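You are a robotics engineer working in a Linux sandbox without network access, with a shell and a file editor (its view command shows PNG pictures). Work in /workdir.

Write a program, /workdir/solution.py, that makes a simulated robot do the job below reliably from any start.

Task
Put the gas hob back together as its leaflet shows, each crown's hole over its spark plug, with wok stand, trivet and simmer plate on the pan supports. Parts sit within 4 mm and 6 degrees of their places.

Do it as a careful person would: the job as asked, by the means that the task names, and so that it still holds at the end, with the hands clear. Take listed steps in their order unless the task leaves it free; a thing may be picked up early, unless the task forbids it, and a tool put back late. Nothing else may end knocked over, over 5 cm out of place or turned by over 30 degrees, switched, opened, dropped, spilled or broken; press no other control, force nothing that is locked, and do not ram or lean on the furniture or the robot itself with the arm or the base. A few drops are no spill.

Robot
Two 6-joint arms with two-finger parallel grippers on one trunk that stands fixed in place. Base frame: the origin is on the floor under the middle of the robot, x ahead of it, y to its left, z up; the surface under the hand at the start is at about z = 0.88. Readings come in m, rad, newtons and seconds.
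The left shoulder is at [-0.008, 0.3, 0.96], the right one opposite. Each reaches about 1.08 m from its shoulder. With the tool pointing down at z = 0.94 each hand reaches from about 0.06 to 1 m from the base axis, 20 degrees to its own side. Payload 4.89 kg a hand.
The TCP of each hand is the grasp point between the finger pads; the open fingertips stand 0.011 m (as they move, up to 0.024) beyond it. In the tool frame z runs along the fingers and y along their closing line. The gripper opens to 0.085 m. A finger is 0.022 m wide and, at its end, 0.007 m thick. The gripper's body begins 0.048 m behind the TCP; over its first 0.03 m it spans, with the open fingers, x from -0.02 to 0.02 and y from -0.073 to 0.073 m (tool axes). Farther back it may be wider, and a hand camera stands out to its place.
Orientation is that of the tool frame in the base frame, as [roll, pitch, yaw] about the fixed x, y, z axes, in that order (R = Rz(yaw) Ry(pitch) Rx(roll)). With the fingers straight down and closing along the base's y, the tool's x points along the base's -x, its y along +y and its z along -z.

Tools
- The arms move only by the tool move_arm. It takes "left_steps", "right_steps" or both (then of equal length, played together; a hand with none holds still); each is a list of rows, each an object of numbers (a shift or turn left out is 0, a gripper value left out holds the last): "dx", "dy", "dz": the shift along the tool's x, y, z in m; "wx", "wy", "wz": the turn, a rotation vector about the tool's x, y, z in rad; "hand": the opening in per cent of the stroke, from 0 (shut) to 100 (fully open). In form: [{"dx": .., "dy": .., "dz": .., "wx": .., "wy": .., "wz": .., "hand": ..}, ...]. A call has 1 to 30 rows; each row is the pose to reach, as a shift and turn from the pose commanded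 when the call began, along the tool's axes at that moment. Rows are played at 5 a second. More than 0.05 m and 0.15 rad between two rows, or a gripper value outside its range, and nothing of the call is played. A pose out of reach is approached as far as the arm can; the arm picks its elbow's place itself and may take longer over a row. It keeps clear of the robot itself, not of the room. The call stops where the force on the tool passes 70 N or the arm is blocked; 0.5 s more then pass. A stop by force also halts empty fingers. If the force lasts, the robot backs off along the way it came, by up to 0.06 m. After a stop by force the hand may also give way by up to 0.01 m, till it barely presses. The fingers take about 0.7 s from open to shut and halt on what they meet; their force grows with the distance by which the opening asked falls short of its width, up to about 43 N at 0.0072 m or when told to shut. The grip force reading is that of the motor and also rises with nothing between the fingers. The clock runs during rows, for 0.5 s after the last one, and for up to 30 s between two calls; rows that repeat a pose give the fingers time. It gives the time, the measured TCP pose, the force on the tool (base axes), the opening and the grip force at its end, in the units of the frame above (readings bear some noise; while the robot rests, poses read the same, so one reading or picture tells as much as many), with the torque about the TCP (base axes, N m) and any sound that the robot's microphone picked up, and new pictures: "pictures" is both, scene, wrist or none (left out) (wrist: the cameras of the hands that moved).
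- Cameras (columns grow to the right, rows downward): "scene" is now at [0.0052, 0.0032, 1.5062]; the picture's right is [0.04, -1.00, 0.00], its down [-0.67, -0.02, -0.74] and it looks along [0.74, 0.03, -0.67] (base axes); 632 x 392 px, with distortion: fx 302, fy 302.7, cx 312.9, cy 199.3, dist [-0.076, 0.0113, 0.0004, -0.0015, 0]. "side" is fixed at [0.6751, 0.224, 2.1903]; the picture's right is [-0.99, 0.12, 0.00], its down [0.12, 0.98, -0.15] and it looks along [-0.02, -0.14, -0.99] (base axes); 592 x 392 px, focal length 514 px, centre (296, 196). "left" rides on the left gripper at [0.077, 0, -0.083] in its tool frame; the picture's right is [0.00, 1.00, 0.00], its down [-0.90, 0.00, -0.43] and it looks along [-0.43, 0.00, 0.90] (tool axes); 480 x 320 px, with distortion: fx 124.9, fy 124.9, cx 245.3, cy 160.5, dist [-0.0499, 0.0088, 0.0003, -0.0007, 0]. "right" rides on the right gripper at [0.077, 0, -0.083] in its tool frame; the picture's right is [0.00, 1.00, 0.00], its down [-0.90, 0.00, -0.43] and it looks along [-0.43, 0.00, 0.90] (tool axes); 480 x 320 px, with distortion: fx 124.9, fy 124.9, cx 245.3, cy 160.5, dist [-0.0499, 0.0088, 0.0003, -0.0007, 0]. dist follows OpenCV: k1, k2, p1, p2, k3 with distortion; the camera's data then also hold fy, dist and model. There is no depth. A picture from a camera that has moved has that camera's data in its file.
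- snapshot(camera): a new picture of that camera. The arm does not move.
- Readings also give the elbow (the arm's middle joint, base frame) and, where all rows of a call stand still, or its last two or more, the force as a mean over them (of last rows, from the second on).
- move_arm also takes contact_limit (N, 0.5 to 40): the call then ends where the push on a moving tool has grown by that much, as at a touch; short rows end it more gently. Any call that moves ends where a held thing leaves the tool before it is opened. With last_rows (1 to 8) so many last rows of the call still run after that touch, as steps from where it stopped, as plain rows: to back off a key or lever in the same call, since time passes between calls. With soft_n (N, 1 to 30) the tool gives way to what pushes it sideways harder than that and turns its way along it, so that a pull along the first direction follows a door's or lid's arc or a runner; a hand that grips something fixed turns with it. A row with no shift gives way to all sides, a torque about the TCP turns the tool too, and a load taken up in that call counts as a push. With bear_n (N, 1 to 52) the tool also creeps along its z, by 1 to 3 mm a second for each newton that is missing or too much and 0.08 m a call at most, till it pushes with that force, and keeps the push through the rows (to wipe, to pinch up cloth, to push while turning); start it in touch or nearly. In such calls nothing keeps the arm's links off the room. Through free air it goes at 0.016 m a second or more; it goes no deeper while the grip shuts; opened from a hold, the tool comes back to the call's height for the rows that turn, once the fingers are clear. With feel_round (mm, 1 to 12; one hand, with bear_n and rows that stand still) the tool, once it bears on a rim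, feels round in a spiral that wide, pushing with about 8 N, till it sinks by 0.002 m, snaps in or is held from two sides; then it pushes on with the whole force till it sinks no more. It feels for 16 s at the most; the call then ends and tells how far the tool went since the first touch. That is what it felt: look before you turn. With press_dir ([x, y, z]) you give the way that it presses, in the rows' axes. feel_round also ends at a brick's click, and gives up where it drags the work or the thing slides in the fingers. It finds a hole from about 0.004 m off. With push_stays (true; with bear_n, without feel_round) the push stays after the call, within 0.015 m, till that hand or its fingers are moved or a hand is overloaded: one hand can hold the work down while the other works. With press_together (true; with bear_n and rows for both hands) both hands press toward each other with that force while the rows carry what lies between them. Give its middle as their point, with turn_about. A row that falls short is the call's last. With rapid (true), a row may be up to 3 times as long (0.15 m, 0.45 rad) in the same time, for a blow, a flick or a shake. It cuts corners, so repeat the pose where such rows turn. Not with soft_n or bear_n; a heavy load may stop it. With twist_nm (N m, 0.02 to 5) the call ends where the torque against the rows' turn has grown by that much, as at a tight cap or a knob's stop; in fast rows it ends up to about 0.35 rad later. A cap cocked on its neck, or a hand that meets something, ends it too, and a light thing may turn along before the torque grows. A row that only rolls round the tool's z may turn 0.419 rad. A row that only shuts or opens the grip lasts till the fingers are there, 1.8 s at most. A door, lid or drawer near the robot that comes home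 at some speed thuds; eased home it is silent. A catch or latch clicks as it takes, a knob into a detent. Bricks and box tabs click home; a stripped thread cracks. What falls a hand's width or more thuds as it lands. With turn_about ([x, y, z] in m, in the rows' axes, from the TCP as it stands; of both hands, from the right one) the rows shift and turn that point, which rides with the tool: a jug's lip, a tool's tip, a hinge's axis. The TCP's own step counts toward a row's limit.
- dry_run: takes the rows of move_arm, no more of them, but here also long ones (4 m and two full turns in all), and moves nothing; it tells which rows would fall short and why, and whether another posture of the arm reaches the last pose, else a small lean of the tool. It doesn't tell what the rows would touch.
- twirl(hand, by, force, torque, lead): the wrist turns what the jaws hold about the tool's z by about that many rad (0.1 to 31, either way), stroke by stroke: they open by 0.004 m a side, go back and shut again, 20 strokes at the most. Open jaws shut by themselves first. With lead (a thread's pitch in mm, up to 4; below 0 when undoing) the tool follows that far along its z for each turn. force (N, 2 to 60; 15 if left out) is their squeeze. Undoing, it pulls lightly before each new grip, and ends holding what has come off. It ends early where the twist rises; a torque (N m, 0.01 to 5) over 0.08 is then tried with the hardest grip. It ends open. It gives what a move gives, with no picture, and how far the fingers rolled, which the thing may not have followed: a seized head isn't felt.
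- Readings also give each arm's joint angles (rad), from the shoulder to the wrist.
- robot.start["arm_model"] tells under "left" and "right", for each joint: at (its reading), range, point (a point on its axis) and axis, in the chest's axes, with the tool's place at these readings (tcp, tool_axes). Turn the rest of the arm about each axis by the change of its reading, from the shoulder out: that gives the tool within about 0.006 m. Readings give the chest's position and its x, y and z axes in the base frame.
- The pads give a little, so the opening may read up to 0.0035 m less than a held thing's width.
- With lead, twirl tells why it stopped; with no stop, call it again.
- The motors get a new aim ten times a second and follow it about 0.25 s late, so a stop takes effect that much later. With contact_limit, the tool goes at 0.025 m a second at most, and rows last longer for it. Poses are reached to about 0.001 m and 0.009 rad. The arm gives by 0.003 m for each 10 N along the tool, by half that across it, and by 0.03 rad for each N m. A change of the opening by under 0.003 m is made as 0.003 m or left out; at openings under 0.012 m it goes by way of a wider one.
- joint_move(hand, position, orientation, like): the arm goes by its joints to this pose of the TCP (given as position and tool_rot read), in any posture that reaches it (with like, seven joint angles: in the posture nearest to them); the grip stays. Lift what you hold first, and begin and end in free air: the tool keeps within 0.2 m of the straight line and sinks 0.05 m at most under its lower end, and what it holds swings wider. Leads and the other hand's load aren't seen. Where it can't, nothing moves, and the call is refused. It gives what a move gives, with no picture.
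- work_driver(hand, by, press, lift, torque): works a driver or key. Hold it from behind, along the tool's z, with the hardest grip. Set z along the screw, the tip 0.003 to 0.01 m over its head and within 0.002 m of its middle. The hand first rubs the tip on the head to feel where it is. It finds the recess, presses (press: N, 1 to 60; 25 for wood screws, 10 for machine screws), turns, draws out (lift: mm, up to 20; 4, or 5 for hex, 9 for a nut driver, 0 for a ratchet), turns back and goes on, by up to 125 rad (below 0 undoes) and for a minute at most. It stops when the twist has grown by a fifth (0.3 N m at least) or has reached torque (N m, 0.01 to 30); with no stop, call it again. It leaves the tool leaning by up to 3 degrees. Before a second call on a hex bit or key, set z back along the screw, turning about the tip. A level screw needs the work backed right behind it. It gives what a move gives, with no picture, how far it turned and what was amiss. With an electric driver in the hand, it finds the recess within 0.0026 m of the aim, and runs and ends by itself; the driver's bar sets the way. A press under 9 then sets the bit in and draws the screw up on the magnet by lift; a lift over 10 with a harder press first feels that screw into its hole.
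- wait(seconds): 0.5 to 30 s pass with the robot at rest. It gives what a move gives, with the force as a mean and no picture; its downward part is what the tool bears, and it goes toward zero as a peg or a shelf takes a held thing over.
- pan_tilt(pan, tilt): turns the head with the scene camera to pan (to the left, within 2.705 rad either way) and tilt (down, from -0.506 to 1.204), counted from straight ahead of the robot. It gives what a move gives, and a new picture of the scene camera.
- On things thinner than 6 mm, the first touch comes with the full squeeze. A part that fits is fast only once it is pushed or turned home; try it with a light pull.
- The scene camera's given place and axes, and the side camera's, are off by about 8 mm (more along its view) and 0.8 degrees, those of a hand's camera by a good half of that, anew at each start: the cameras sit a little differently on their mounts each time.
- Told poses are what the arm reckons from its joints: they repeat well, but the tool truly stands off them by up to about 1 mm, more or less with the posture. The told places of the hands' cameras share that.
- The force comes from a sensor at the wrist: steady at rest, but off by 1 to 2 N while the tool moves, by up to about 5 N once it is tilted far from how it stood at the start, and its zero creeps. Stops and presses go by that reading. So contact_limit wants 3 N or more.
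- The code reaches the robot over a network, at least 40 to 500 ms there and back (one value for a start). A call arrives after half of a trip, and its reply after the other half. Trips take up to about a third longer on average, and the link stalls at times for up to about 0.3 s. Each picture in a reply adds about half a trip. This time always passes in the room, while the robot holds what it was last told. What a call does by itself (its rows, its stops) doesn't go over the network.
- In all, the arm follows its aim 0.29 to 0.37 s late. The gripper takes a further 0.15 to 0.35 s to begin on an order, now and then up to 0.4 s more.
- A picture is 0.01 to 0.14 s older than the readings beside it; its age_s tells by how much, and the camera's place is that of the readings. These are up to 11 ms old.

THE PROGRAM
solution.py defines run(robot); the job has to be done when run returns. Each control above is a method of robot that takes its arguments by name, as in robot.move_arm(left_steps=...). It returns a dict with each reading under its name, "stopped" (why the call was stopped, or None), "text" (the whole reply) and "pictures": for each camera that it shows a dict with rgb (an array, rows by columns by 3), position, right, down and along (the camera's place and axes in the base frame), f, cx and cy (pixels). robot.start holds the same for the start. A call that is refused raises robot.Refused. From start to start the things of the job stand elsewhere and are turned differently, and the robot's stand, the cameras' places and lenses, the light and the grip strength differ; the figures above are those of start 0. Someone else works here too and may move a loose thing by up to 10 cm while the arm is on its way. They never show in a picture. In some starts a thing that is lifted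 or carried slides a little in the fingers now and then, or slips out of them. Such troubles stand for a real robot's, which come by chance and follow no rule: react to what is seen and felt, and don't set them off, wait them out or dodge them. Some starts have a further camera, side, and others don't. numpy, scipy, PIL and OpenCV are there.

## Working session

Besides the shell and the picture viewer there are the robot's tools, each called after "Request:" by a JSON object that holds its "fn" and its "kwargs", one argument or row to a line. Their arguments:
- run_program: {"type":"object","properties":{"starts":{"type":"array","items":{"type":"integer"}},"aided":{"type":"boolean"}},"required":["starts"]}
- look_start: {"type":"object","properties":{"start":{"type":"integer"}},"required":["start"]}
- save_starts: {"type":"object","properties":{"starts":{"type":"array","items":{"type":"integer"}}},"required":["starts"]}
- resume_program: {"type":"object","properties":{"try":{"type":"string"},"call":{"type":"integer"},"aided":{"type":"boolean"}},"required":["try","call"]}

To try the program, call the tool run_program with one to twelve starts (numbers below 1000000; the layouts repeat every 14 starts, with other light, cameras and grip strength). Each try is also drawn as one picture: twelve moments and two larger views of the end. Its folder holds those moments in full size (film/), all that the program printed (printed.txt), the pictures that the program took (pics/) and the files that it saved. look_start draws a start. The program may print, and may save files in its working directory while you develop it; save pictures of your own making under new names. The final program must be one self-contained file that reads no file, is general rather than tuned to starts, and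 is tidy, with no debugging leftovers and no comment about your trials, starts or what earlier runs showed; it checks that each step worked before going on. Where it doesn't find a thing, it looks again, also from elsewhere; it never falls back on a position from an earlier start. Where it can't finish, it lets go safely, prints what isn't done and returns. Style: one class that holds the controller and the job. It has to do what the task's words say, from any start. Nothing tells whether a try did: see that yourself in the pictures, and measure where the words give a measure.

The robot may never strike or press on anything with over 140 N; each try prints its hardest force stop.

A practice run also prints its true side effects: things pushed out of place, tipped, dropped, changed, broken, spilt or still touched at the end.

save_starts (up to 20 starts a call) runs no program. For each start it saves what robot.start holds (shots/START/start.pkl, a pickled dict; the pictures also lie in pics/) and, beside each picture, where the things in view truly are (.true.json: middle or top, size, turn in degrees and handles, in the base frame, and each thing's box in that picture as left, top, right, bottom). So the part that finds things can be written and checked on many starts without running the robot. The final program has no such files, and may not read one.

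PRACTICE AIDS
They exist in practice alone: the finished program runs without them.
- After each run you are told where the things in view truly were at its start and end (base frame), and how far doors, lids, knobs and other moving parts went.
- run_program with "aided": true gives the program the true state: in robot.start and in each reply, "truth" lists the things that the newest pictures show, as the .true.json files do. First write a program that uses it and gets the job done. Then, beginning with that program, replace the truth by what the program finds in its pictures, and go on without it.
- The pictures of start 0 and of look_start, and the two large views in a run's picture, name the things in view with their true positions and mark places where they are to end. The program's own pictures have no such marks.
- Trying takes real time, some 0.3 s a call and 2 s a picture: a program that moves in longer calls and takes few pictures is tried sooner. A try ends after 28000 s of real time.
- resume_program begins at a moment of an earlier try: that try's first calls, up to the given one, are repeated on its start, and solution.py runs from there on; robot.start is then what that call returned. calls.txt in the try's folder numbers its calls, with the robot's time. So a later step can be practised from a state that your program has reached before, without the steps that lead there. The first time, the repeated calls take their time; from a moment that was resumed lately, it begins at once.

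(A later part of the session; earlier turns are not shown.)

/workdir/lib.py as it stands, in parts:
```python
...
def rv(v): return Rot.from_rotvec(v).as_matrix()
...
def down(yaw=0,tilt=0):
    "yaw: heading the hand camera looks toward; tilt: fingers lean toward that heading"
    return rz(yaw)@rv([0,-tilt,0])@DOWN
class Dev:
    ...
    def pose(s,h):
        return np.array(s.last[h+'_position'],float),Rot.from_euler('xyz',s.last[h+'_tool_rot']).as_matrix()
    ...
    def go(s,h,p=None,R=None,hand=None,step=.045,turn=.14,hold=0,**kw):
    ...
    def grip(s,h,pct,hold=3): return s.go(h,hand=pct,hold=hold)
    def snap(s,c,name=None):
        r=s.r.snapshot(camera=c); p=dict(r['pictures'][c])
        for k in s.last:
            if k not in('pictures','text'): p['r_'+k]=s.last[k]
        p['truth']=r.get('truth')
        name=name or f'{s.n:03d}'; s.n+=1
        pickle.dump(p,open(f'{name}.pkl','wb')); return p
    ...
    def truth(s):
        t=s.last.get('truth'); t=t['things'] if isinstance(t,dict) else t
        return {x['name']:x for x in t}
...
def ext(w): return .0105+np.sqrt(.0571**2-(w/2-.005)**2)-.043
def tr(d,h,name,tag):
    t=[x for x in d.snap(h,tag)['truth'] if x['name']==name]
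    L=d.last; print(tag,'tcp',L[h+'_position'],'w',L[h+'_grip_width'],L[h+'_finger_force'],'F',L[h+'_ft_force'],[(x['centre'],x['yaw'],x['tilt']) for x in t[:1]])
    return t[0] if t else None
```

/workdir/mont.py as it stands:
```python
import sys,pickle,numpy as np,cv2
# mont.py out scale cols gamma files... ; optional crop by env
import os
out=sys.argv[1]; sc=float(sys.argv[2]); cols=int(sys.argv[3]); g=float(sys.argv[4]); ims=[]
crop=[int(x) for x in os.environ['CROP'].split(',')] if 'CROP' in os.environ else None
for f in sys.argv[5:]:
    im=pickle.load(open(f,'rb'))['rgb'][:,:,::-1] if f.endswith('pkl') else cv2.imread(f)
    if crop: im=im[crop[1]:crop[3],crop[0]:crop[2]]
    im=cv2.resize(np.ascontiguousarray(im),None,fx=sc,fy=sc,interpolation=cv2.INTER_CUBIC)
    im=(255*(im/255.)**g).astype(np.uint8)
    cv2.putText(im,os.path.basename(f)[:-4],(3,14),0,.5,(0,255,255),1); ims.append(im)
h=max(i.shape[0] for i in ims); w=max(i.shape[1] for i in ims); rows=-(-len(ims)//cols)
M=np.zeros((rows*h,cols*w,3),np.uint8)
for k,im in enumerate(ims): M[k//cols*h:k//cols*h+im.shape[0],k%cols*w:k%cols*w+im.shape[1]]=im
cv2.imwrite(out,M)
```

View /workdir/v/a.png

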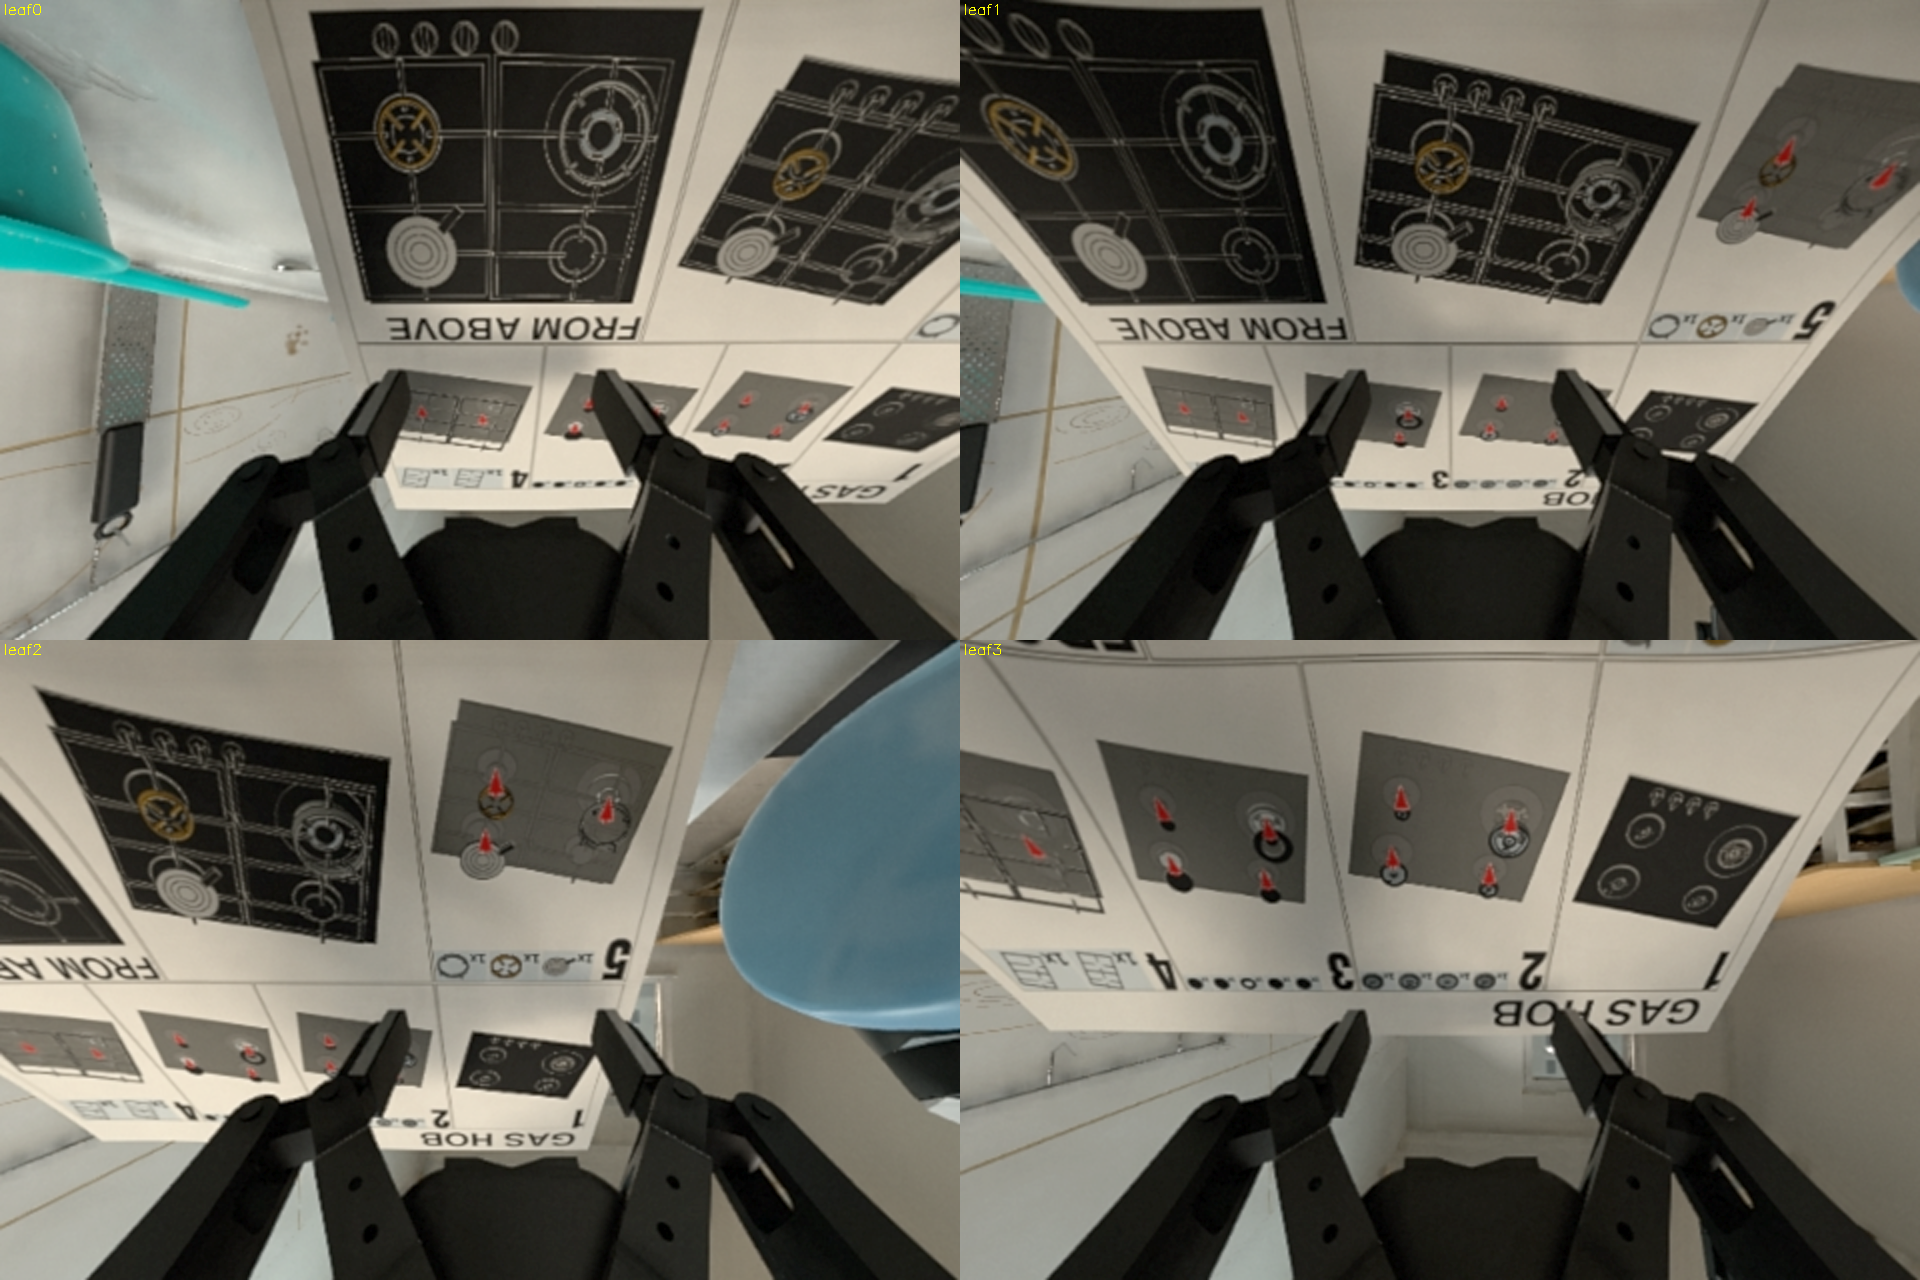

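View /workdir/v/b.png

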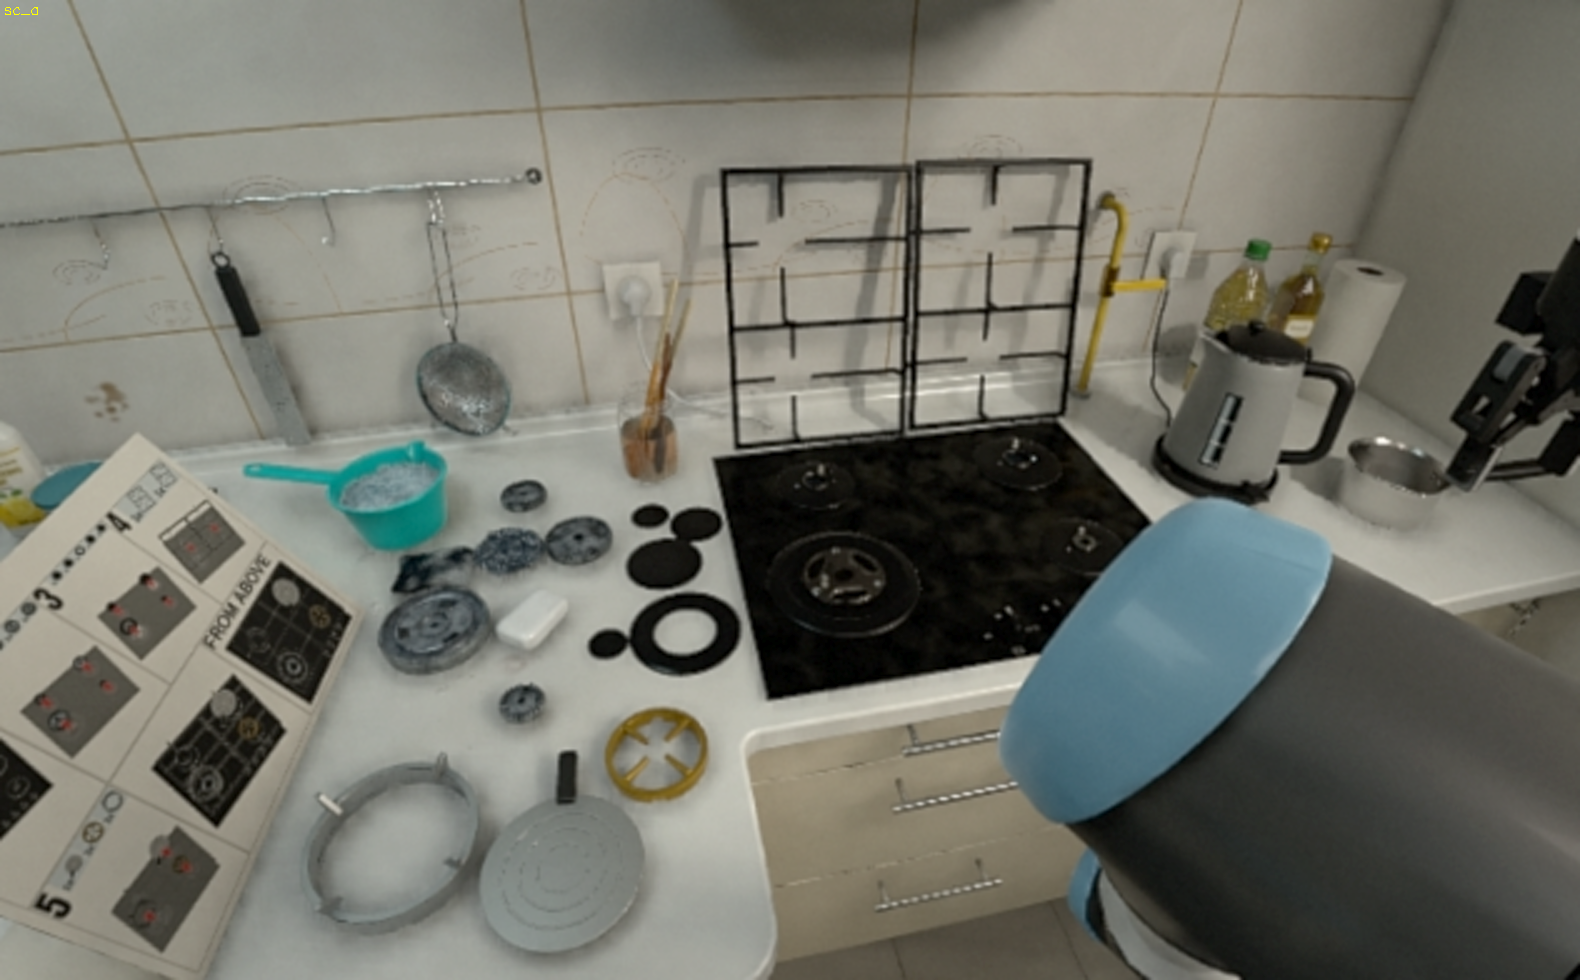

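```bash
cd /workdir; cat >> lib.py <<'EOF'

B0=np.array([-.0007,.0013,0])
BURN={'wok':(.6545,-.2262,113),'medium':(.8554,-.239,-28),'large':(.8532,-.5515,-21),'small':(.6526,-.552,-15.6)}
def burner(n): return np.array([BURN[n][0]+.0008,BURN[n][1]+.0006,0])
def U(a): return np.array([np.cos(a),np.sin(a),0])
def at(p,z): return np.array([p[0],p[1],z])
def pct(w): return float(np.clip(w/.00085,0,100))
def show(d,h,tag=''):
    L=d.last; print(tag,'tcp',L[h+'_position'],'w',L[h+'_grip_width'],L[h+'_finger_force'],'F',L[h+'_ft_force'],'T',L[h+'_ft_torque'])
EOF
cat > solution.py <<'EOF'
import sys,os; sys.path.insert(0,'/workdir')
from lib import *
rad=np.radians
def run(robot):
    d=Dev(robot); T=d.truth(); h='right'
    d.go('left',[.3,.35,1.3],down(0))
    name='large burner crown'; c=np.array(T[name]['centre'])+B0; y0=rad(T[name]['yaw'])
    a=y0+rad(60); yaw=a+np.pi/2; R=down(yaw); P=c+.040*U(a)
    d.go(h,[.6,-.05,1.05],R,hand=pct(.0125)); d.go(h,at(P,.95),R); d.go(h,at(P,.93),R); d.go(h,at(P,.8945+ext(.012)),R,step=.004,hold=1); tr(d,h,name,'a_in')
    d.grip(h,0); tr(d,h,name,'a_shut')
    d.go(h,at(P,.95),R,step=.01,hold=2); tr(d,h,name,'a_up')
    b=burner('large'); turn=rad(BURN['large'][2])-y0; R2=down(yaw+turn); Q=b+.040*U(a+turn)
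    d.go(h,[.75,-.15,.97],down(yaw+turn/3)); d.go(h,at(Q,.97),R2); t=tr(d,h,name,'a_over'); d.snap('scene','a_scene')
    Q[:2]+=(b-B0-np.array(t['centre']))[:2]
    d.go(h,at(Q,.945),R2); tr(d,h,name,'a_low')
    d.go(h,at(Q,.91),R2,step=.002,contact_limit=3); tr(d,h,name,'a_touch')
    d.grip(h,pct(.0125)); tr(d,h,name,'a_rel')
    d.go(h,at(Q,.98),R2,hand=pct(.0125)); d.grip(h,100); d.go(h,at(b,.96),down(.5)); tr(d,h,name,'a_end')
    # small crown
    name='small burner crown'; c=np.array(T[name]['centre'])+B0; y0=rad(T[name]['yaw']); R=down(.3)
    d.go(h,at(c,1.0),R,hand=pct(.065)); d.go(h,at(c,.93),R); d.go(h,at(c,.891+ext(.047)),R,step=.005); d.grip(h,0); tr(d,h,name,'s_shut')
    d.go(h,at(c,.97),R); b=burner('small'); R2=down(.3+rad(BURN['small'][2])-y0)
    d.go(h,at(b,.97),R2); d.go(h,at(b,.945),R2); tr(d,h,name,'s_low')
    for off in ((0,0),(.001,0),(.002,0),(.003,0),(-.001,0),(-.002,0),(-.003,0),(0,.001),(0,.002),(0,-.001),(0,-.002)):
        q=b+[*off,0]; d.go(h,at(q,.935),R2); d.go(h,at(q,.935),R2); d.go(h,at(q,.90),R2,step=.002,contact_limit=3); show(d,h,off); d.go(h,at(q,.935),R2)
    d.go(h,at(b,.935),R2); d.go(h,at(b,.90),R2,step=.002,contact_limit=3); d.grip(h,pct(.065)); tr(d,h,name,'s_rel'); d.go(h,at(b,.96),R2,hand=100); tr(d,h,name,'s_end')
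EOF
```

```text
(no output)
```

Request:
{"fn": "run_program", "kwargs": {
  "starts": [0],
  "aided": true
}}

```text
start 0: the program ran to its end; ended at 146 s after 94 calls; force stops 0; side effects: none; picture: runs/010_start0/film.png
truly, at the start (base frame, m): medium burner crown middle [0.909, 0.172, 0.889], turned 86.0 degrees; medium burner cap middle [0.809, -0.062, 0.882], turned -90.0 degrees; wok burner crown middle [0.665, 0.255, 0.891], turned -98.0 degrees; wok centre cap middle [0.613, 0.06, 0.882], turned -90.0 degrees; wok burner ring middle [0.615, -0.028, 0.883], turned -90.0 degrees; large burner crown middle [0.795, 0.094, 0.889], turned -153.0 degrees; large burner cap middle [0.738, -0.013, 0.882], turned -90.0 degrees; small burner crown middle [0.536, 0.148, 0.89], turned -10.0 degrees; small burner cap middle [0.839, -0.002, 0.882], turned -90.0 degrees; left pan support middle [1.031, -0.28, 1.077], turned -89.0 degrees; right pan support middle [1.031, -0.56, 1.078], turned -90.0 degrees; wok stand middle [0.4, 0.252, 0.901], turned -77.0 degrees; brass trivet middle [0.454, 0.015, 0.888], turned -93.0 degrees; simmer plate middle [0.364, 0.103, 0.89], turned 133.0 degrees
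truly, at the end (base frame, m): medium burner crown middle [0.909, 0.172, 0.889], turned 86.0 degrees; medium burner cap middle [0.809, -0.062, 0.882], turned -90.0 degrees; wok burner crown middle [0.665, 0.255, 0.891], turned -98.0 degrees; wok centre cap middle [0.613, 0.06, 0.882], turned -90.0 degrees; wok burner ring middle [0.615, -0.028, 0.883], turned -90.0 degrees; large burner crown middle [0.795, 0.091, 0.889], turned -153.0 degrees; large burner cap middle [0.738, -0.013, 0.882], turned -90.0 degrees; small burner crown middle [0.653, -0.552, 0.897], turned -18.0 degrees; small burner cap middle [0.839, -0.002, 0.882], turned -90.0 degrees; left pan support middle [1.031, -0.28, 1.077], turned -89.0 degrees; right pan support middle [1.031, -0.56, 1.078], turned -90.0 degrees; wok stand middle [0.4, 0.252, 0.901], turned -77.0 degrees; brass trivet middle [0.454, 0.015, 0.888], turned -93.0 degrees; simmer plate middle [0.364, 0.103, 0.89], turned 133.0 degrees; large burner knob middle [0.533, -0.57, 0.896], turned to 0.0 degrees (shut 0.0, open 270.0); small burner knob middle [0.533, -0.51, 0.896], turned to 0.0 degrees (shut 0.0, open 270.0)
truly, parts that move: top pan unit pan drawer slides from 0 (shut) to 475 (open) mm: 0 at the start, 0 to 0 on the way, 0 at the end; gas cock turns from 90 (shut) to 0 (open) degrees: 90 at the start, 90 to 90 on the way, 90 at the end; large burner knob turns from 0 (shut) to 270 (open) degrees: 0 at the start, 0 to 0 on the way, 0 at the end; small burner knob turns from 0 (shut) to 270 (open) degrees: 0 at the start, 0 to 0 on the way, 0 at the end
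s [ 0.6545 -0.5513  0.9209] [-0.2, 0.6, 1.9]
(0.001, 0) tcp [0.6545, -0.5513, 0.9209] w 0.0471 41.6 F [-0.2, 0.6, 1.9] T [-0.07, -0.02, 0.01]
STOP right stopped in row 5 (right hand): the force on the tool changed by as much as  [ 0.656  -0.5519  0.9301] [0.0, 0.0, 0.2]
(0.002, 0) tcp [0.656, -0.5519, 0.9301] w 0.0471 41.9 F [0.0, 0.0, 0.2] T [0.02, 0.0, -0.01]
STOP right stopped in row 5 (right hand): the force on the tool changed by as much as  [ 0.6573 -0.5516  0.9303] [0.5, 0.2, 1.1]
(0.003, 0) tcp [0.6573, -0.5516, 0.9303] w 0.0471 41.5 F [0.5, 0.2, 1.1] T [-0.01, 0.07, 0.0]
STOP right stopped in row 5 (right hand): the force on the tool changed by as much as  [ 0.6521 -0.5517  0.9301] [-0.3, 0.8, 0.6]
(-0.001, 0) tcp [0.6521, -0.5517, 0.9301] w 0.0471 41.9 F [-0.3, 0.8, 0.6] T [-0.09, -0.02, 0.01]
STOP right stopped in row 5 (right hand): the force on the tool changed by as much as  [ 0.6513 -0.5509  0.93  ] [0.4, -0.9, 1.1]
(-0.002, 0) tcp [0.6513, -0.5509, 0.93] w 0.0471 41.8 F [0.4, -0.9, 1.1] T [-0.11, -0.05, 0.0]
STOP right stopped in row 5 (right hand): the force on the tool changed by as much as  [ 0.65   -0.5507  0.93  ] [-0.2, 0.3, 0.5]
(-0.003, 0) tcp [0.65, -0.5507, 0.93] w 0.0471 41.8 F [-0.2, 0.3, 0.5] T [-0.02, -0.02, 0.0]
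STOP right stopped in row 10 (right hand): the force on the tool changed by as much as [ 0.6536 -0.55    0.9206] [0.3, 0.4, 0.5]
(0, 0.001) tcp [0.6536, -0.55, 0.9206] w 0.0471 42.2 F [0.3, 0.4, 0.5] T [-0.03, 0.04, 0.0]
STOP right stopped in row 10 (right hand): the force on the tool changed by as much as [ 0.6536 -0.5499  0.9207] [-0.2, 0.5, 1.5]
(0, 0.002) tcp [0.6536, -0.5499, 0.9207] w 0.0471 42.2 F [-0.2, 0.5, 1.5] T [-0.07, -0.02, 0.0]
STOP right stopped in row 10 (right hand): the force on the tool changed by as much as [ 0.6536 -0.5513  0.9208] [0.3, 0.3, 0.8]
(0, -0.001) tcp [0.6536, -0.5513, 0.9208] w 0.0471 42.3 F [0.3, 0.3, 0.8] T [-0.02, 0.06, 0.0]
STOP right stopped in row 5 (right hand): the force on the tool changed by as much as  [ 0.653  -0.5536  0.9302] [-0.2, 0.7, 0.7]
(0, -0.002) tcp [0.653, -0.5536, 0.9302] w 0.0471 42.0 F [-0.2, 0.7, 0.7] T [-0.08, -0.02, 0.0]
STOP right stopped in row 10 (right hand): the force on the tool changed by as much as [ 0.6531 -0.551   0.9206] [0.0, 0.0, 0.3]
s_rel tcp [0.6531, -0.5519, 0.9205] w 0.0648 0.1 F [0.1, -0.2, 0.3] [([0.653, -0.552, 0.897], -18.0, 0)]
s_end tcp [0.6538, -0.5518, 0.9601] w 0.0849 0.0 F [-0.2, -0.2, 0.4] [([0.653, -0.552, 0.897], -18.0, 0)]
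```

```bash
cd /workdir; grep -v STOP runs/010_start0/printed.txt | head -14 | cut -c1-220; python mont.py v/a.png 1.5 3 0.8 runs/010_start0/{a_in,a_shut,a_up,s_low,s_rel,s_end}.pkl
```

```text
a_in tcp [0.7923, 0.0556, 0.9189] w 0.0123 0.1 F [0.6, -0.9, 2.5] [([0.795, 0.095, 0.892], -154.0, 12)]
a_shut tcp [0.7923, 0.0557, 0.9183] w 0.0 31.0 F [0.0, 0.6, 0.6] [([0.795, 0.089, 0.892], -154.0, 12)]
a_up tcp [0.7923, 0.0554, 0.9502] w 0.0 31.3 F [-0.1, 0.7, -0.1] [([0.795, 0.091, 0.889], -153.0, 0)]
a_over tcp [0.8831, -0.5254, 0.9713] w 0.0 31.0 F [-0.3, 0.2, 0.3] [([0.795, 0.091, 0.889], -153.0, 0)]
short right [ 0.945 -1.169  0.945] [ 0.901 -0.712  0.963] head pan, tilt: [0.035, 0.735]
a_low tcp [0.901, -0.7115, 0.9632] w 0.0 30.8 F [0.5, 0.9, -0.1] [([0.795, 0.091, 0.889], -153.0, 0)]
short right [ 0.906 -0.769  0.957] [ 0.9   -0.72   0.962] head pan, tilt: [0.035, 0.735]
short right [ 0.906 -0.773  0.956] [ 0.899 -0.73   0.959] head pan, tilt: [0.035, 0.735]
short right [ 0.905 -0.778  0.955] [ 0.898 -0.738  0.958] head pan, tilt: [0.035, 0.735]
short right [ 0.905 -0.782  0.954] [ 0.897 -0.744  0.957] head pan, tilt: [0.035, 0.735]
short right [ 0.905 -0.785  0.953] [ 0.897 -0.751  0.955] head pan, tilt: [0.035, 0.735]
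short right [ 0.904 -0.788  0.952] [ 0.896 -0.756  0.955] head pan, tilt: [0.035, 0.735]
short right [ 0.904 -0.791  0.952] [ 0.895 -0.761  0.954] head pan, tilt: [0.035, 0.735]
short right [ 0.904 -0.793  0.952] [ 0.895 -0.766  0.952] head pan, tilt: [0.035, 0.735]
```

View /workdir/v/a.png

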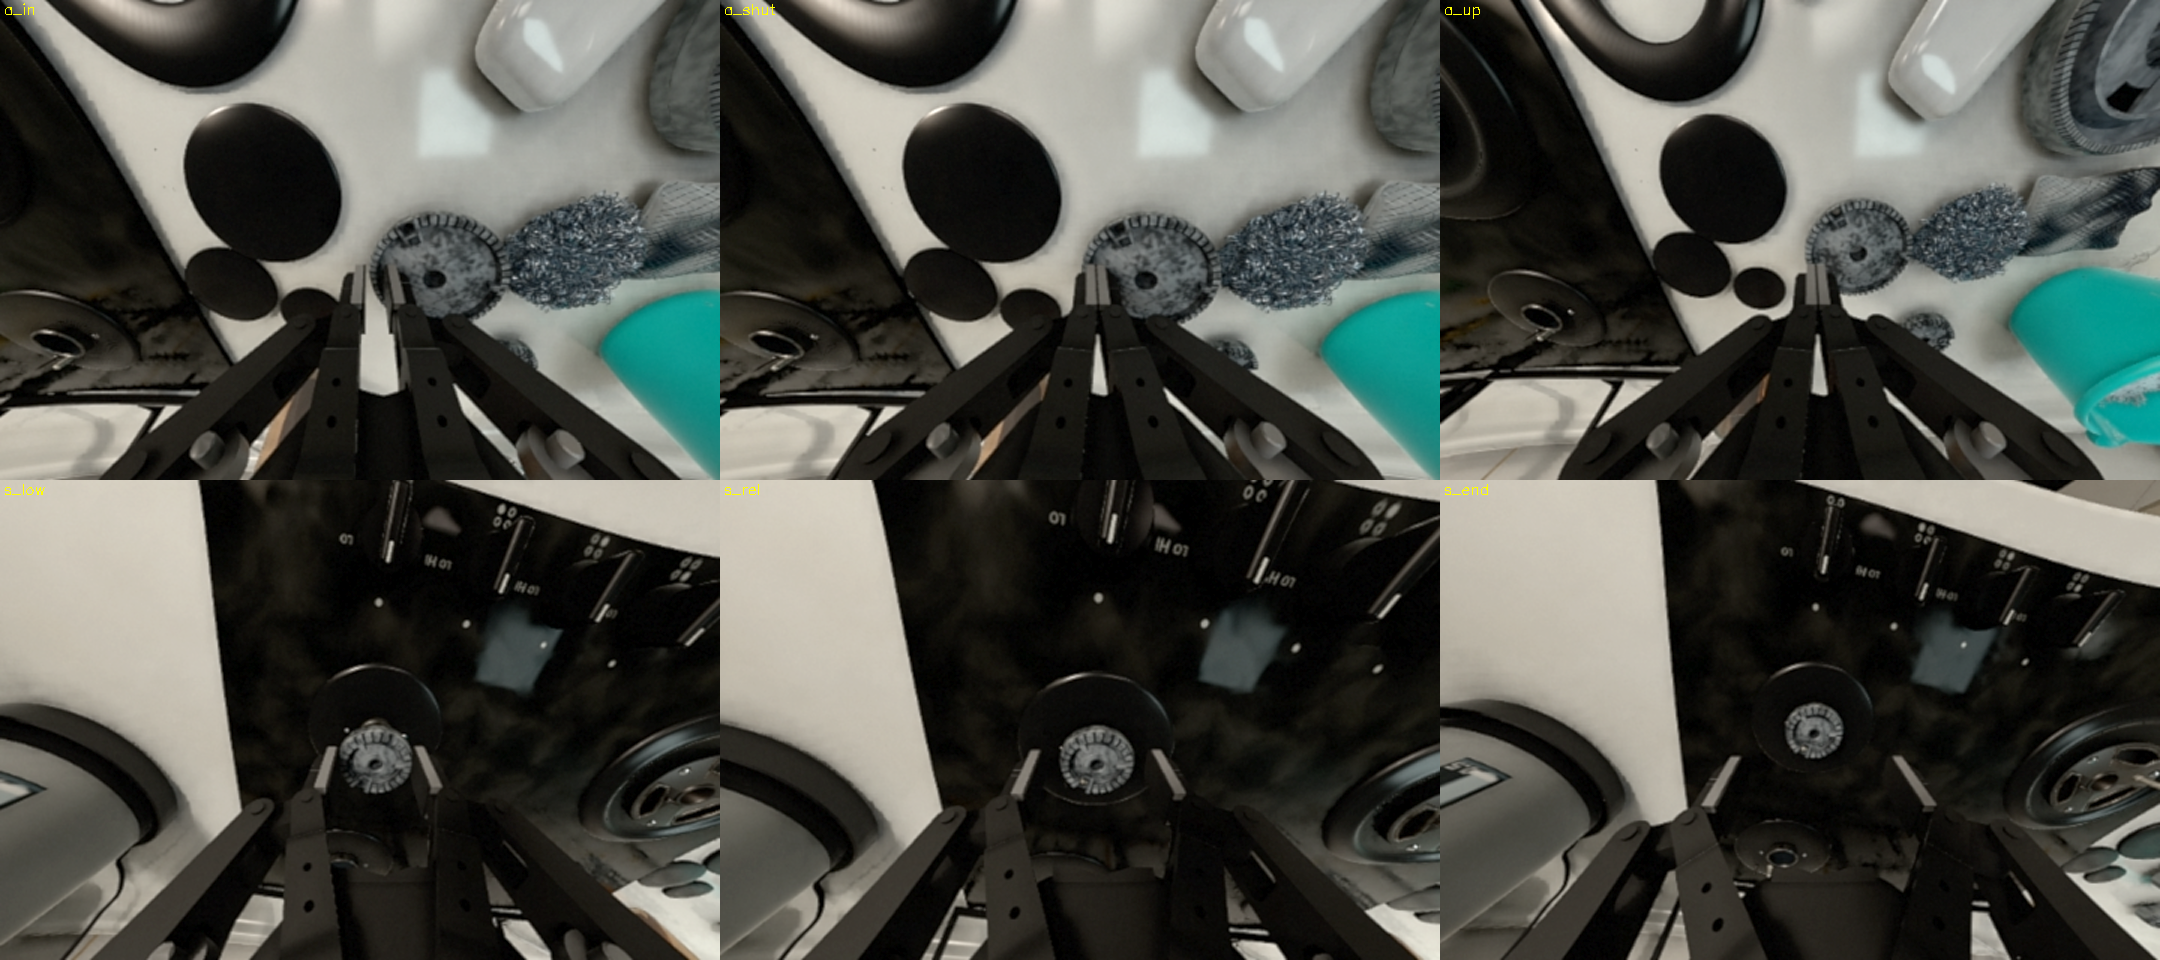

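```bash
cd /workdir; grep -h -i "probe\|STOP" runs/009_start0/printed.txt | cut -c1-200 | head; for r in 006 007 008; do echo == $r; grep -i "large\|lc\|cr" runs/${r}_start0/printed.txt | cut -c1-200 | head -14; done; ls runs/007_start0 runs/008_start0 | head -70 | tr '\n' ' '; python mont.py v/a.png 2 2 0.8 runs/009_start0/{lc0,lc2,lc3,m_s1}.pkl
```

```text
STOP right stopped in row 14 (right hand): the force on the tool changed by as much as [0.7937 0.0951 0.9213] [0.2, -0.1, -0.2]
probe tcp [0.7937, 0.0951, 0.9213] w 0.0 31.3 F [0.2, -0.1, -0.2] [([0.795, 0.093, 0.889], -153.0, 0)]
STOP right stopped in row 13 (right hand): the force on the tool changed by as much as [0.7206 0.075  0.904 ] [-0.1, -0.1, 0.9]
probe0 tcp [0.7206, 0.075, 0.904] w 0.0 31.1 F [-0.1, -0.1, 0.9] [([0.795, 0.093, 0.889], -153.0, 0)]
== 006
small burner crown z 0.9045 w 0.0471 42.7 [0.5, 0.6, 0.2]
    [{'name': 'small burner crown', 'centre': [0.537, 0.147, 0.92], 'size': [0.047, 0.047, 0.02], 'yaw': -10.0, 'tilt': 1, 'foot_top_z': [0.909, 0.93]}]
large burner cap z 0.904 w 0.0 26.4 [0.5, -1.0, 1.5]
    [{'name': 'large burner cap', 'centre': [0.762, -0.014, 0.882], 'size': [0.099, 0.099, 0.005], 'yaw': -81.0, 'tilt': 0, 'foot_top_z': [0.88, 0.885]}]
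large burner crown z 0.9196 w 0.0 34.7 [-0.8, -1.0, 7.8]
    [{'name': 'large burner crown', 'centre': [0.795, 0.082, 0.889], 'size': [0.089, 0.089, 0.018], 'yaw': -153.0, 'tilt': 0, 'foot_top_z': [0.88, 0.898]}]
wok burner crown z 0.9207 w 0.0405 42.1 [0.5, 0.2, 2.3]
    [{'name': 'wok burner crown', 'centre': [0.665, 0.256, 0.92], 'size': [0.124, 0.124, 0.022], 'yaw': -98.0, 'tilt': 0, 'foot_top_z': [0.909, 0.931]}]
== 007
large_burner_crown_in tcp [0.8066, 0.0565, 0.9194] w 0.0 30.6 F [0.1, 1.0, 7.7] [([0.798, 0.083, 0.892], -153.0, 12)]
large_burner_crown_up tcp [0.8068, 0.0556, 0.9421] w 0.0 31.0 F [-0.3, 0.2, -0.4] [([0.798, 0.085, 0.889], -153.0, 0)]
large_burner_crown_dn tcp [0.8061, 0.0566, 0.959] w 0.0261 0.0 F [0.8, -0.1, -0.3] [([0.793, 0.099, 0.889], -153.0, 0)]
== 008
cr_a tcp [0.7702, 0.0821, 0.8963] w 0.0852 0.0 F [0.0, 1.1, -0.4] [([0.795, 0.094, 0.889], -153.0, 0)]
cr_a2 tcp [0.7724, 0.0835, 0.8964] w 0.0852 0.3 F [-0.1, 0.6, -0.1] [([0.795, 0.094, 0.889], -153.0, 0)]
cr_b tcp [0.7724, 0.0833, 0.897] w 0.0801 0.1 F [-0.4, 0.8, 0.0] [([0.806, 0.1, 0.889], -147.0, 0)]
cr_b2 tcp [0.7724, 0.0833, 0.8971] w 0.0729 0.0 F [-0.4, 0.8, 0.2] [([0.806, 0.1, 0.889], -147.0, 0)]
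cr_c tcp [0.7725, 0.0833, 0.9263] w 0.0729 0.0 F [0.8, 0.0, -0.1] [([0.806, 0.1, 0.889], -147.0, 0)]
cr_e tcp [0.7681, 0.0815, 0.947] w 0.0849 0.0 F [0.5, 0.7, -0.4] [([0.806, 0.1, 0.889], -147.0, 0)]
runs/007_start0: calls.txt cap0_a.pkl cap0_b.pkl cap0_c.pkl cap0_d.pkl cap0_e.pkl cap1_a.pkl cap1_b.pkl cap1_c.pkl cap1_d.pkl cap1_e.pkl cap2_a.pkl cap2_b.pkl cap2_c.pkl cap2_d.pkl cap2_e.pkl film film.png large_burner_crown_dn.pkl large_burner_crown_in.pkl large_burner_crown_up.pkl pics printed.txt solution.py wok_burner_ring_dn.pkl wok_burner_ring_in.pkl wok_burner_ring_up.pkl  runs/008_start0: calls.txt cap0_a.pkl cap0_b.pkl cap0_c.pkl cap0_d.pkl cap0_e.pkl cap1_a.pkl cap1_b.pkl cap1_c.pkl cap1_d.pkl cap1_e.pkl cr_a.pkl cr_a2.pkl cr_b.pkl cr_b2.pkl cr_c.pkl cr_e.pkl film film.png pics printed.txt solution.py 
```

View /workdir/v/a.png

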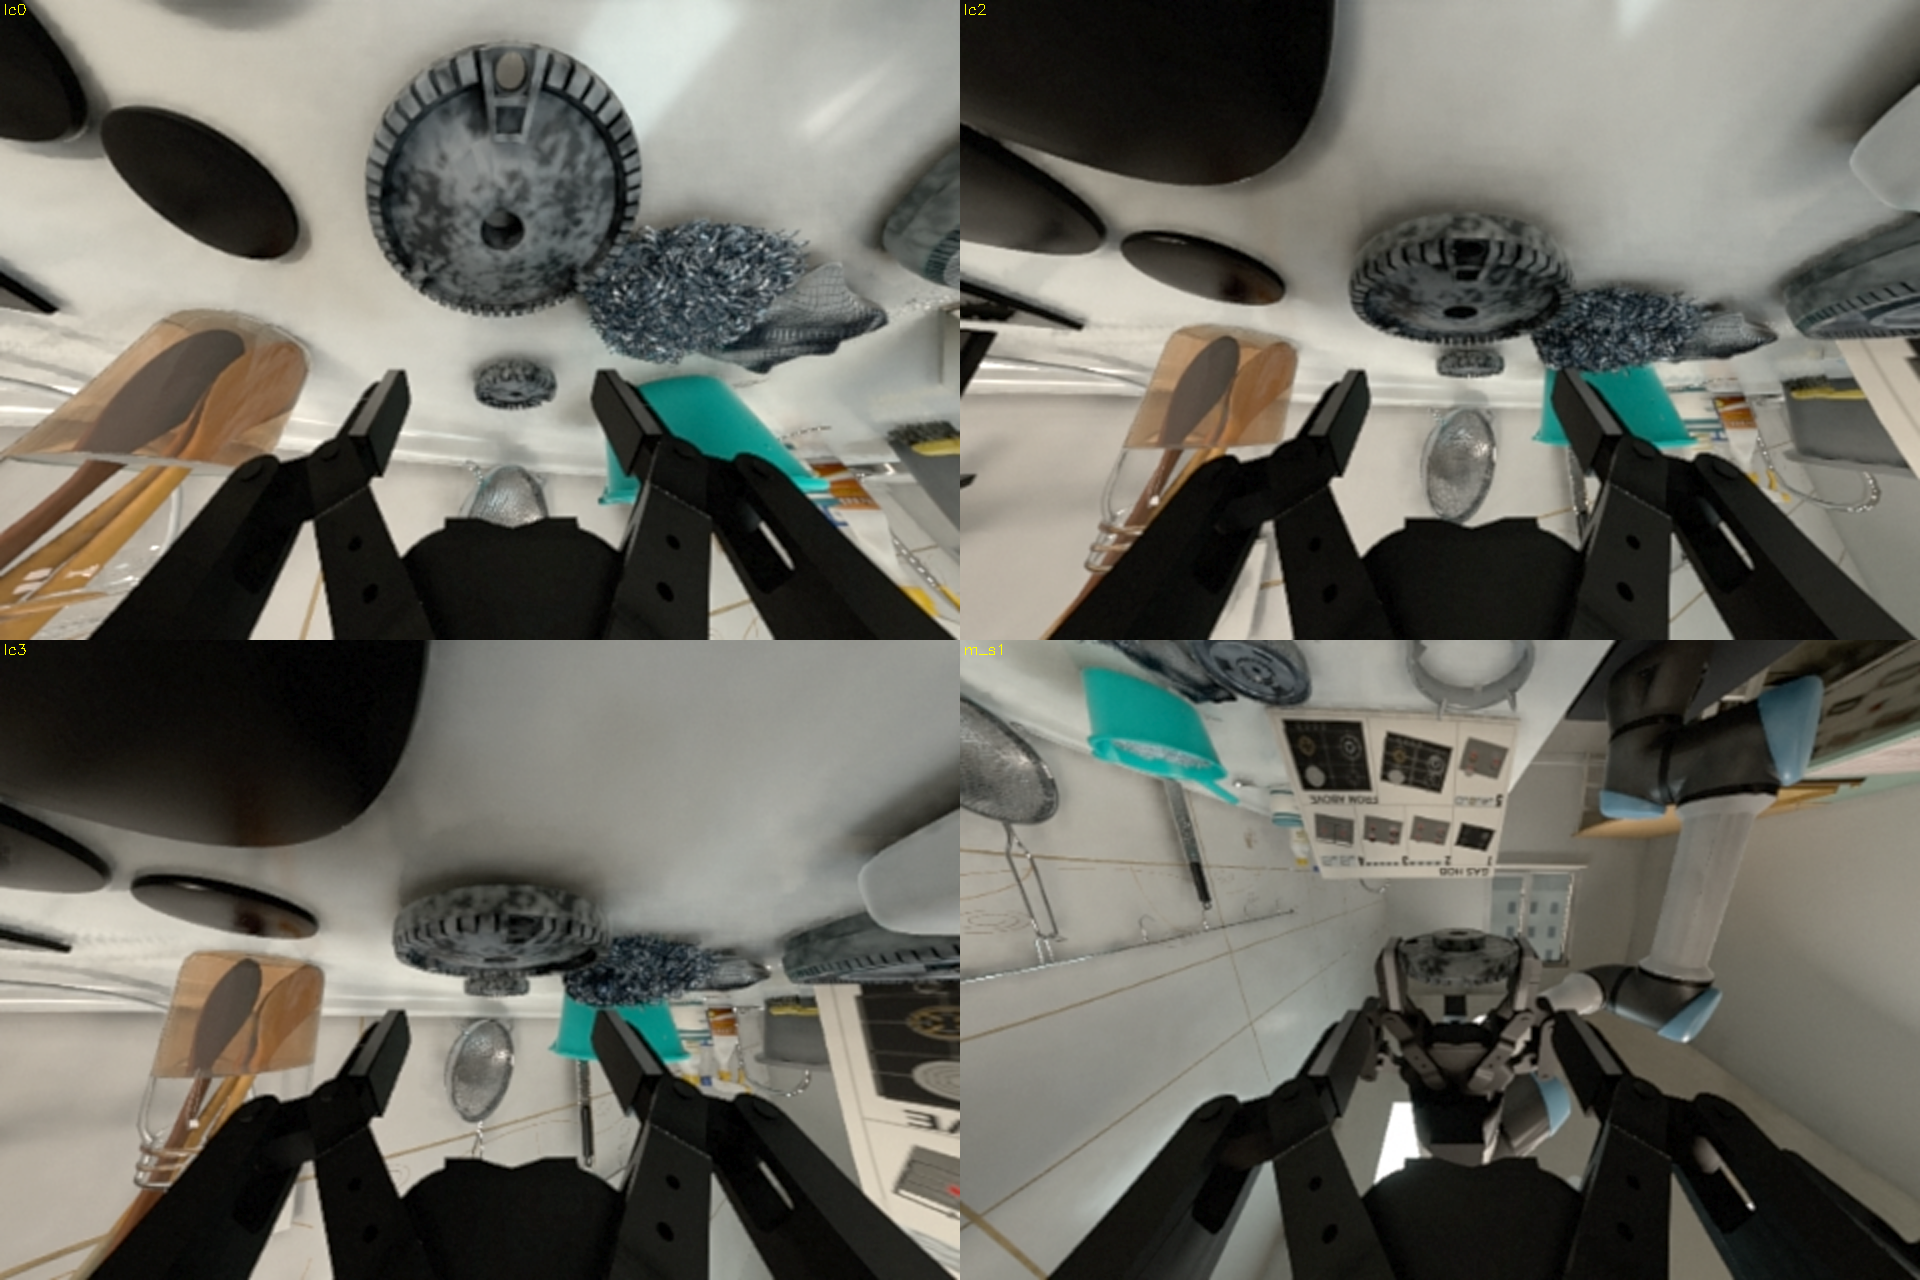

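```bash
cd /workdir; cat > solution.py <<'EOF'
import sys,os; sys.path.insert(0,'/workdir')
from lib import *
rad=np.radians
def run(robot):
    d=Dev(robot); T=d.truth(); h='left'
    d.go('right',[.3,-.5,1.3],down(0))
    name='large burner crown'
    R=down(0,.65)@rv([.45,0,0])
    C=np.array([[x,y,.0244] for x in(-.011,.011) for y in (-.007,.007)])@R.T; k=C[C[:,2].argmin()]; print(k)
    d.go(h,[.65,.1,1.1],R,hand=0)
    def to(p,z,**kw): d.go(h,at(p,z)-k,R,**kw)
    p=[.72,.075]; to(p,.92); to(p,.89); to(p,.87,step=.002,contact_limit=3); z0=d.pose(h)[0][2]+k[2]-.88; print('z0',z0); to(p,.93); k[2]-=z0
    def T1():
        return [x for x in d.r.snapshot(camera=h)['truth'] if x['name']==name][0]
    for a,r in [(0,0),(60,10),(60,20),(60,25),(60,30),(60,33),(60,36),(60,41),(0,37),(0,25),(180,25),(180,33),(180,36),(-40,33)]:
        t=T1(); c=np.array(t['centre']); p=c+r/1000*U(rad(t['yaw']+a))
        to(p,.905); to(p,.905); to(p,.892 if r<15 or a==0 else .894,step=.001,contact_limit=3); t2=T1(); q=d.pose(h)[0]+k
        print('P',a,r,np.round((q-c)*1000+[0,0,9],1),t2['centre'],t2['tilt'],d.last[h+'_ft_force'])
        if a==0: d.snap(h,f'p{r}')
        to(p,.905)
    to(p,1.0)
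EOF
```

```text
(no output)
```

Request:
{"fn": "run_program", "kwargs": {
  "starts": [0],
  "aided": true
}}

```text
start 0: the program ran to its end; ended at 117 s after 94 calls; force stops 0; side effects: none; picture: runs/011_start0/film.png
truly, at the start (base frame, m): medium burner crown middle [0.909, 0.172, 0.889], turned 86.0 degrees; medium burner cap middle [0.809, -0.062, 0.882], turned -90.0 degrees; wok burner crown middle [0.665, 0.255, 0.891], turned -98.0 degrees; wok centre cap middle [0.613, 0.06, 0.882], turned -90.0 degrees; wok burner ring middle [0.615, -0.028, 0.883], turned -90.0 degrees; large burner crown middle [0.795, 0.094, 0.889], turned -153.0 degrees; large burner cap middle [0.738, -0.013, 0.882], turned -90.0 degrees; small burner crown middle [0.536, 0.148, 0.89], turned -10.0 degrees; small burner cap middle [0.839, -0.002, 0.882], turned -90.0 degrees; left pan support middle [1.031, -0.28, 1.077], turned -89.0 degrees; right pan support middle [1.031, -0.56, 1.078], turned -90.0 degrees; wok stand middle [0.4, 0.252, 0.901], turned -77.0 degrees; brass trivet middle [0.454, 0.015, 0.888], turned -93.0 degrees; simmer plate middle [0.364, 0.103, 0.89], turned 133.0 degrees
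truly, at the end (base frame, m): medium burner crown middle [0.909, 0.172, 0.889], turned 86.0 degrees; medium burner cap middle [0.809, -0.062, 0.882], turned -90.0 degrees; wok burner crown middle [0.665, 0.255, 0.891], turned -98.0 degrees; wok centre cap middle [0.613, 0.06, 0.882], turned -90.0 degrees; wok burner ring middle [0.615, -0.028, 0.883], turned -90.0 degrees; large burner crown middle [0.794, 0.102, 0.889], turned -154.0 degrees; large burner cap middle [0.738, -0.013, 0.882], turned -90.0 degrees; small burner crown middle [0.536, 0.148, 0.89], turned -10.0 degrees; small burner cap middle [0.839, -0.002, 0.882], turned -90.0 degrees; left pan support middle [1.031, -0.28, 1.077], turned -89.0 degrees; right pan support middle [1.031, -0.56, 1.078], turned -90.0 degrees; wok stand middle [0.4, 0.252, 0.901], turned -77.0 degrees; brass trivet middle [0.454, 0.015, 0.888], turned -93.0 degrees; simmer plate middle [0.364, 0.103, 0.89], turned 133.0 degrees; steel wool scourer middle [0.786, 0.183, 0.896]; soap bar middle [0.659, 0.143, 0.893], turned -36.0 degrees
[ 0.00638222 -0.00431003 -0.02657162]
STOP left stopped in row 9 (left hand): the force on the tool changed by as much as w [0.7136 0.0789 0.905 ] [0.6, -0.1, -0.1]
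z0 -0.0015716184965839375
STOP left stopped in row 13 (left hand): the force on the tool changed by as much as  [0.7886 0.0982 0.9198] [0.3, 0.2, 0.0]
P 0 0 [-0.  -0.1 14.8] [0.795, 0.094, 0.889] 0 [0.3, 0.2, 0.0]
STOP left stopped in row 11 (left hand): the force on the tool changed by as much as  [0.7881 0.088  0.9224] [0.2, -0.2, 0.1]
P 60 10 [ -0.5 -10.3  17.4] [0.795, 0.094, 0.889] 0 [0.2, -0.2, 0.1]
STOP left stopped in row 12 (left hand): the force on the tool changed by as much as  [0.7871 0.0783 0.9224] [0.0, 0.0, 0.4]
P 60 20 [ -1.5 -20.   17.4] [0.795, 0.094, 0.889] 0 [0.0, 0.0, 0.4]
STOP left stopped in row 11 (left hand): the force on the tool changed by as much as  [0.7874 0.0736 0.9224] [0.3, 0.0, -0.2]
P 60 25 [ -1.2 -24.7  17.4] [0.795, 0.094, 0.889] 0 [0.3, 0.0, -0.2]
STOP left stopped in row 12 (left hand): the force on the tool changed by as much as  [0.7869 0.0682 0.9221] [0.6, 0.6, -0.1]
P 60 30 [ -1.7 -30.1  17.1] [0.795, 0.094, 0.889] 1 [0.6, 0.6, -0.1]
STOP left stopped in row 12 (left hand): the force on the tool changed by as much as  [0.7865 0.065  0.9197] [0.2, 0.3, -0.1]
P 60 33 [ -2.1 -33.3  14.7] [0.795, 0.095, 0.892] 12 [0.2, 0.3, -0.1]
P 60 36 [ -2.8 -35.8  15.3] [0.795, 0.098, 0.891] 8 [0.5, -0.6, 0.5]
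P 60 41 [ -3.4 -40.9  13.7] [0.796, 0.1, 0.892] 9 [0.5, 0.6, -0.2]
P 0 37 [-33.9 -15.4  12.2] [0.796, 0.101, 0.892] 10 [-0.2, -0.3, 0.4]
STOP left stopped in row 12 (left hand): the force on the tool changed by as much as  [0.7693 0.0947 0.9221] [0.7, 0.4, 0.2]
P 0 25 [-22.3 -11.6  17.1] [0.798, 0.102, 0.889] 0 [0.7, 0.4, 0.2]
STOP left stopped in row 12 (left hand): the force on the tool changed by as much as  [0.814  0.118  0.9222] [0.2, 0.4, -0.6]
P 180 25 [22.4 11.7 17.2] [0.797, 0.102, 0.889] 0 [0.2, 0.4, -0.6]
P 180 33 [29.2 14.2 13.9] [0.795, 0.102, 0.892] 12 [0.3, 0.3, 0.1]
P 180 36 [33.4 15.8 15. ] [0.794, 0.102, 0.892] 9 [1.0, 0.3, 0.4]
P -40 33 [-31.3   9.4  14. ] [0.794, 0.102, 0.892] 10 [-0.2, 0.2, 0.7]
```

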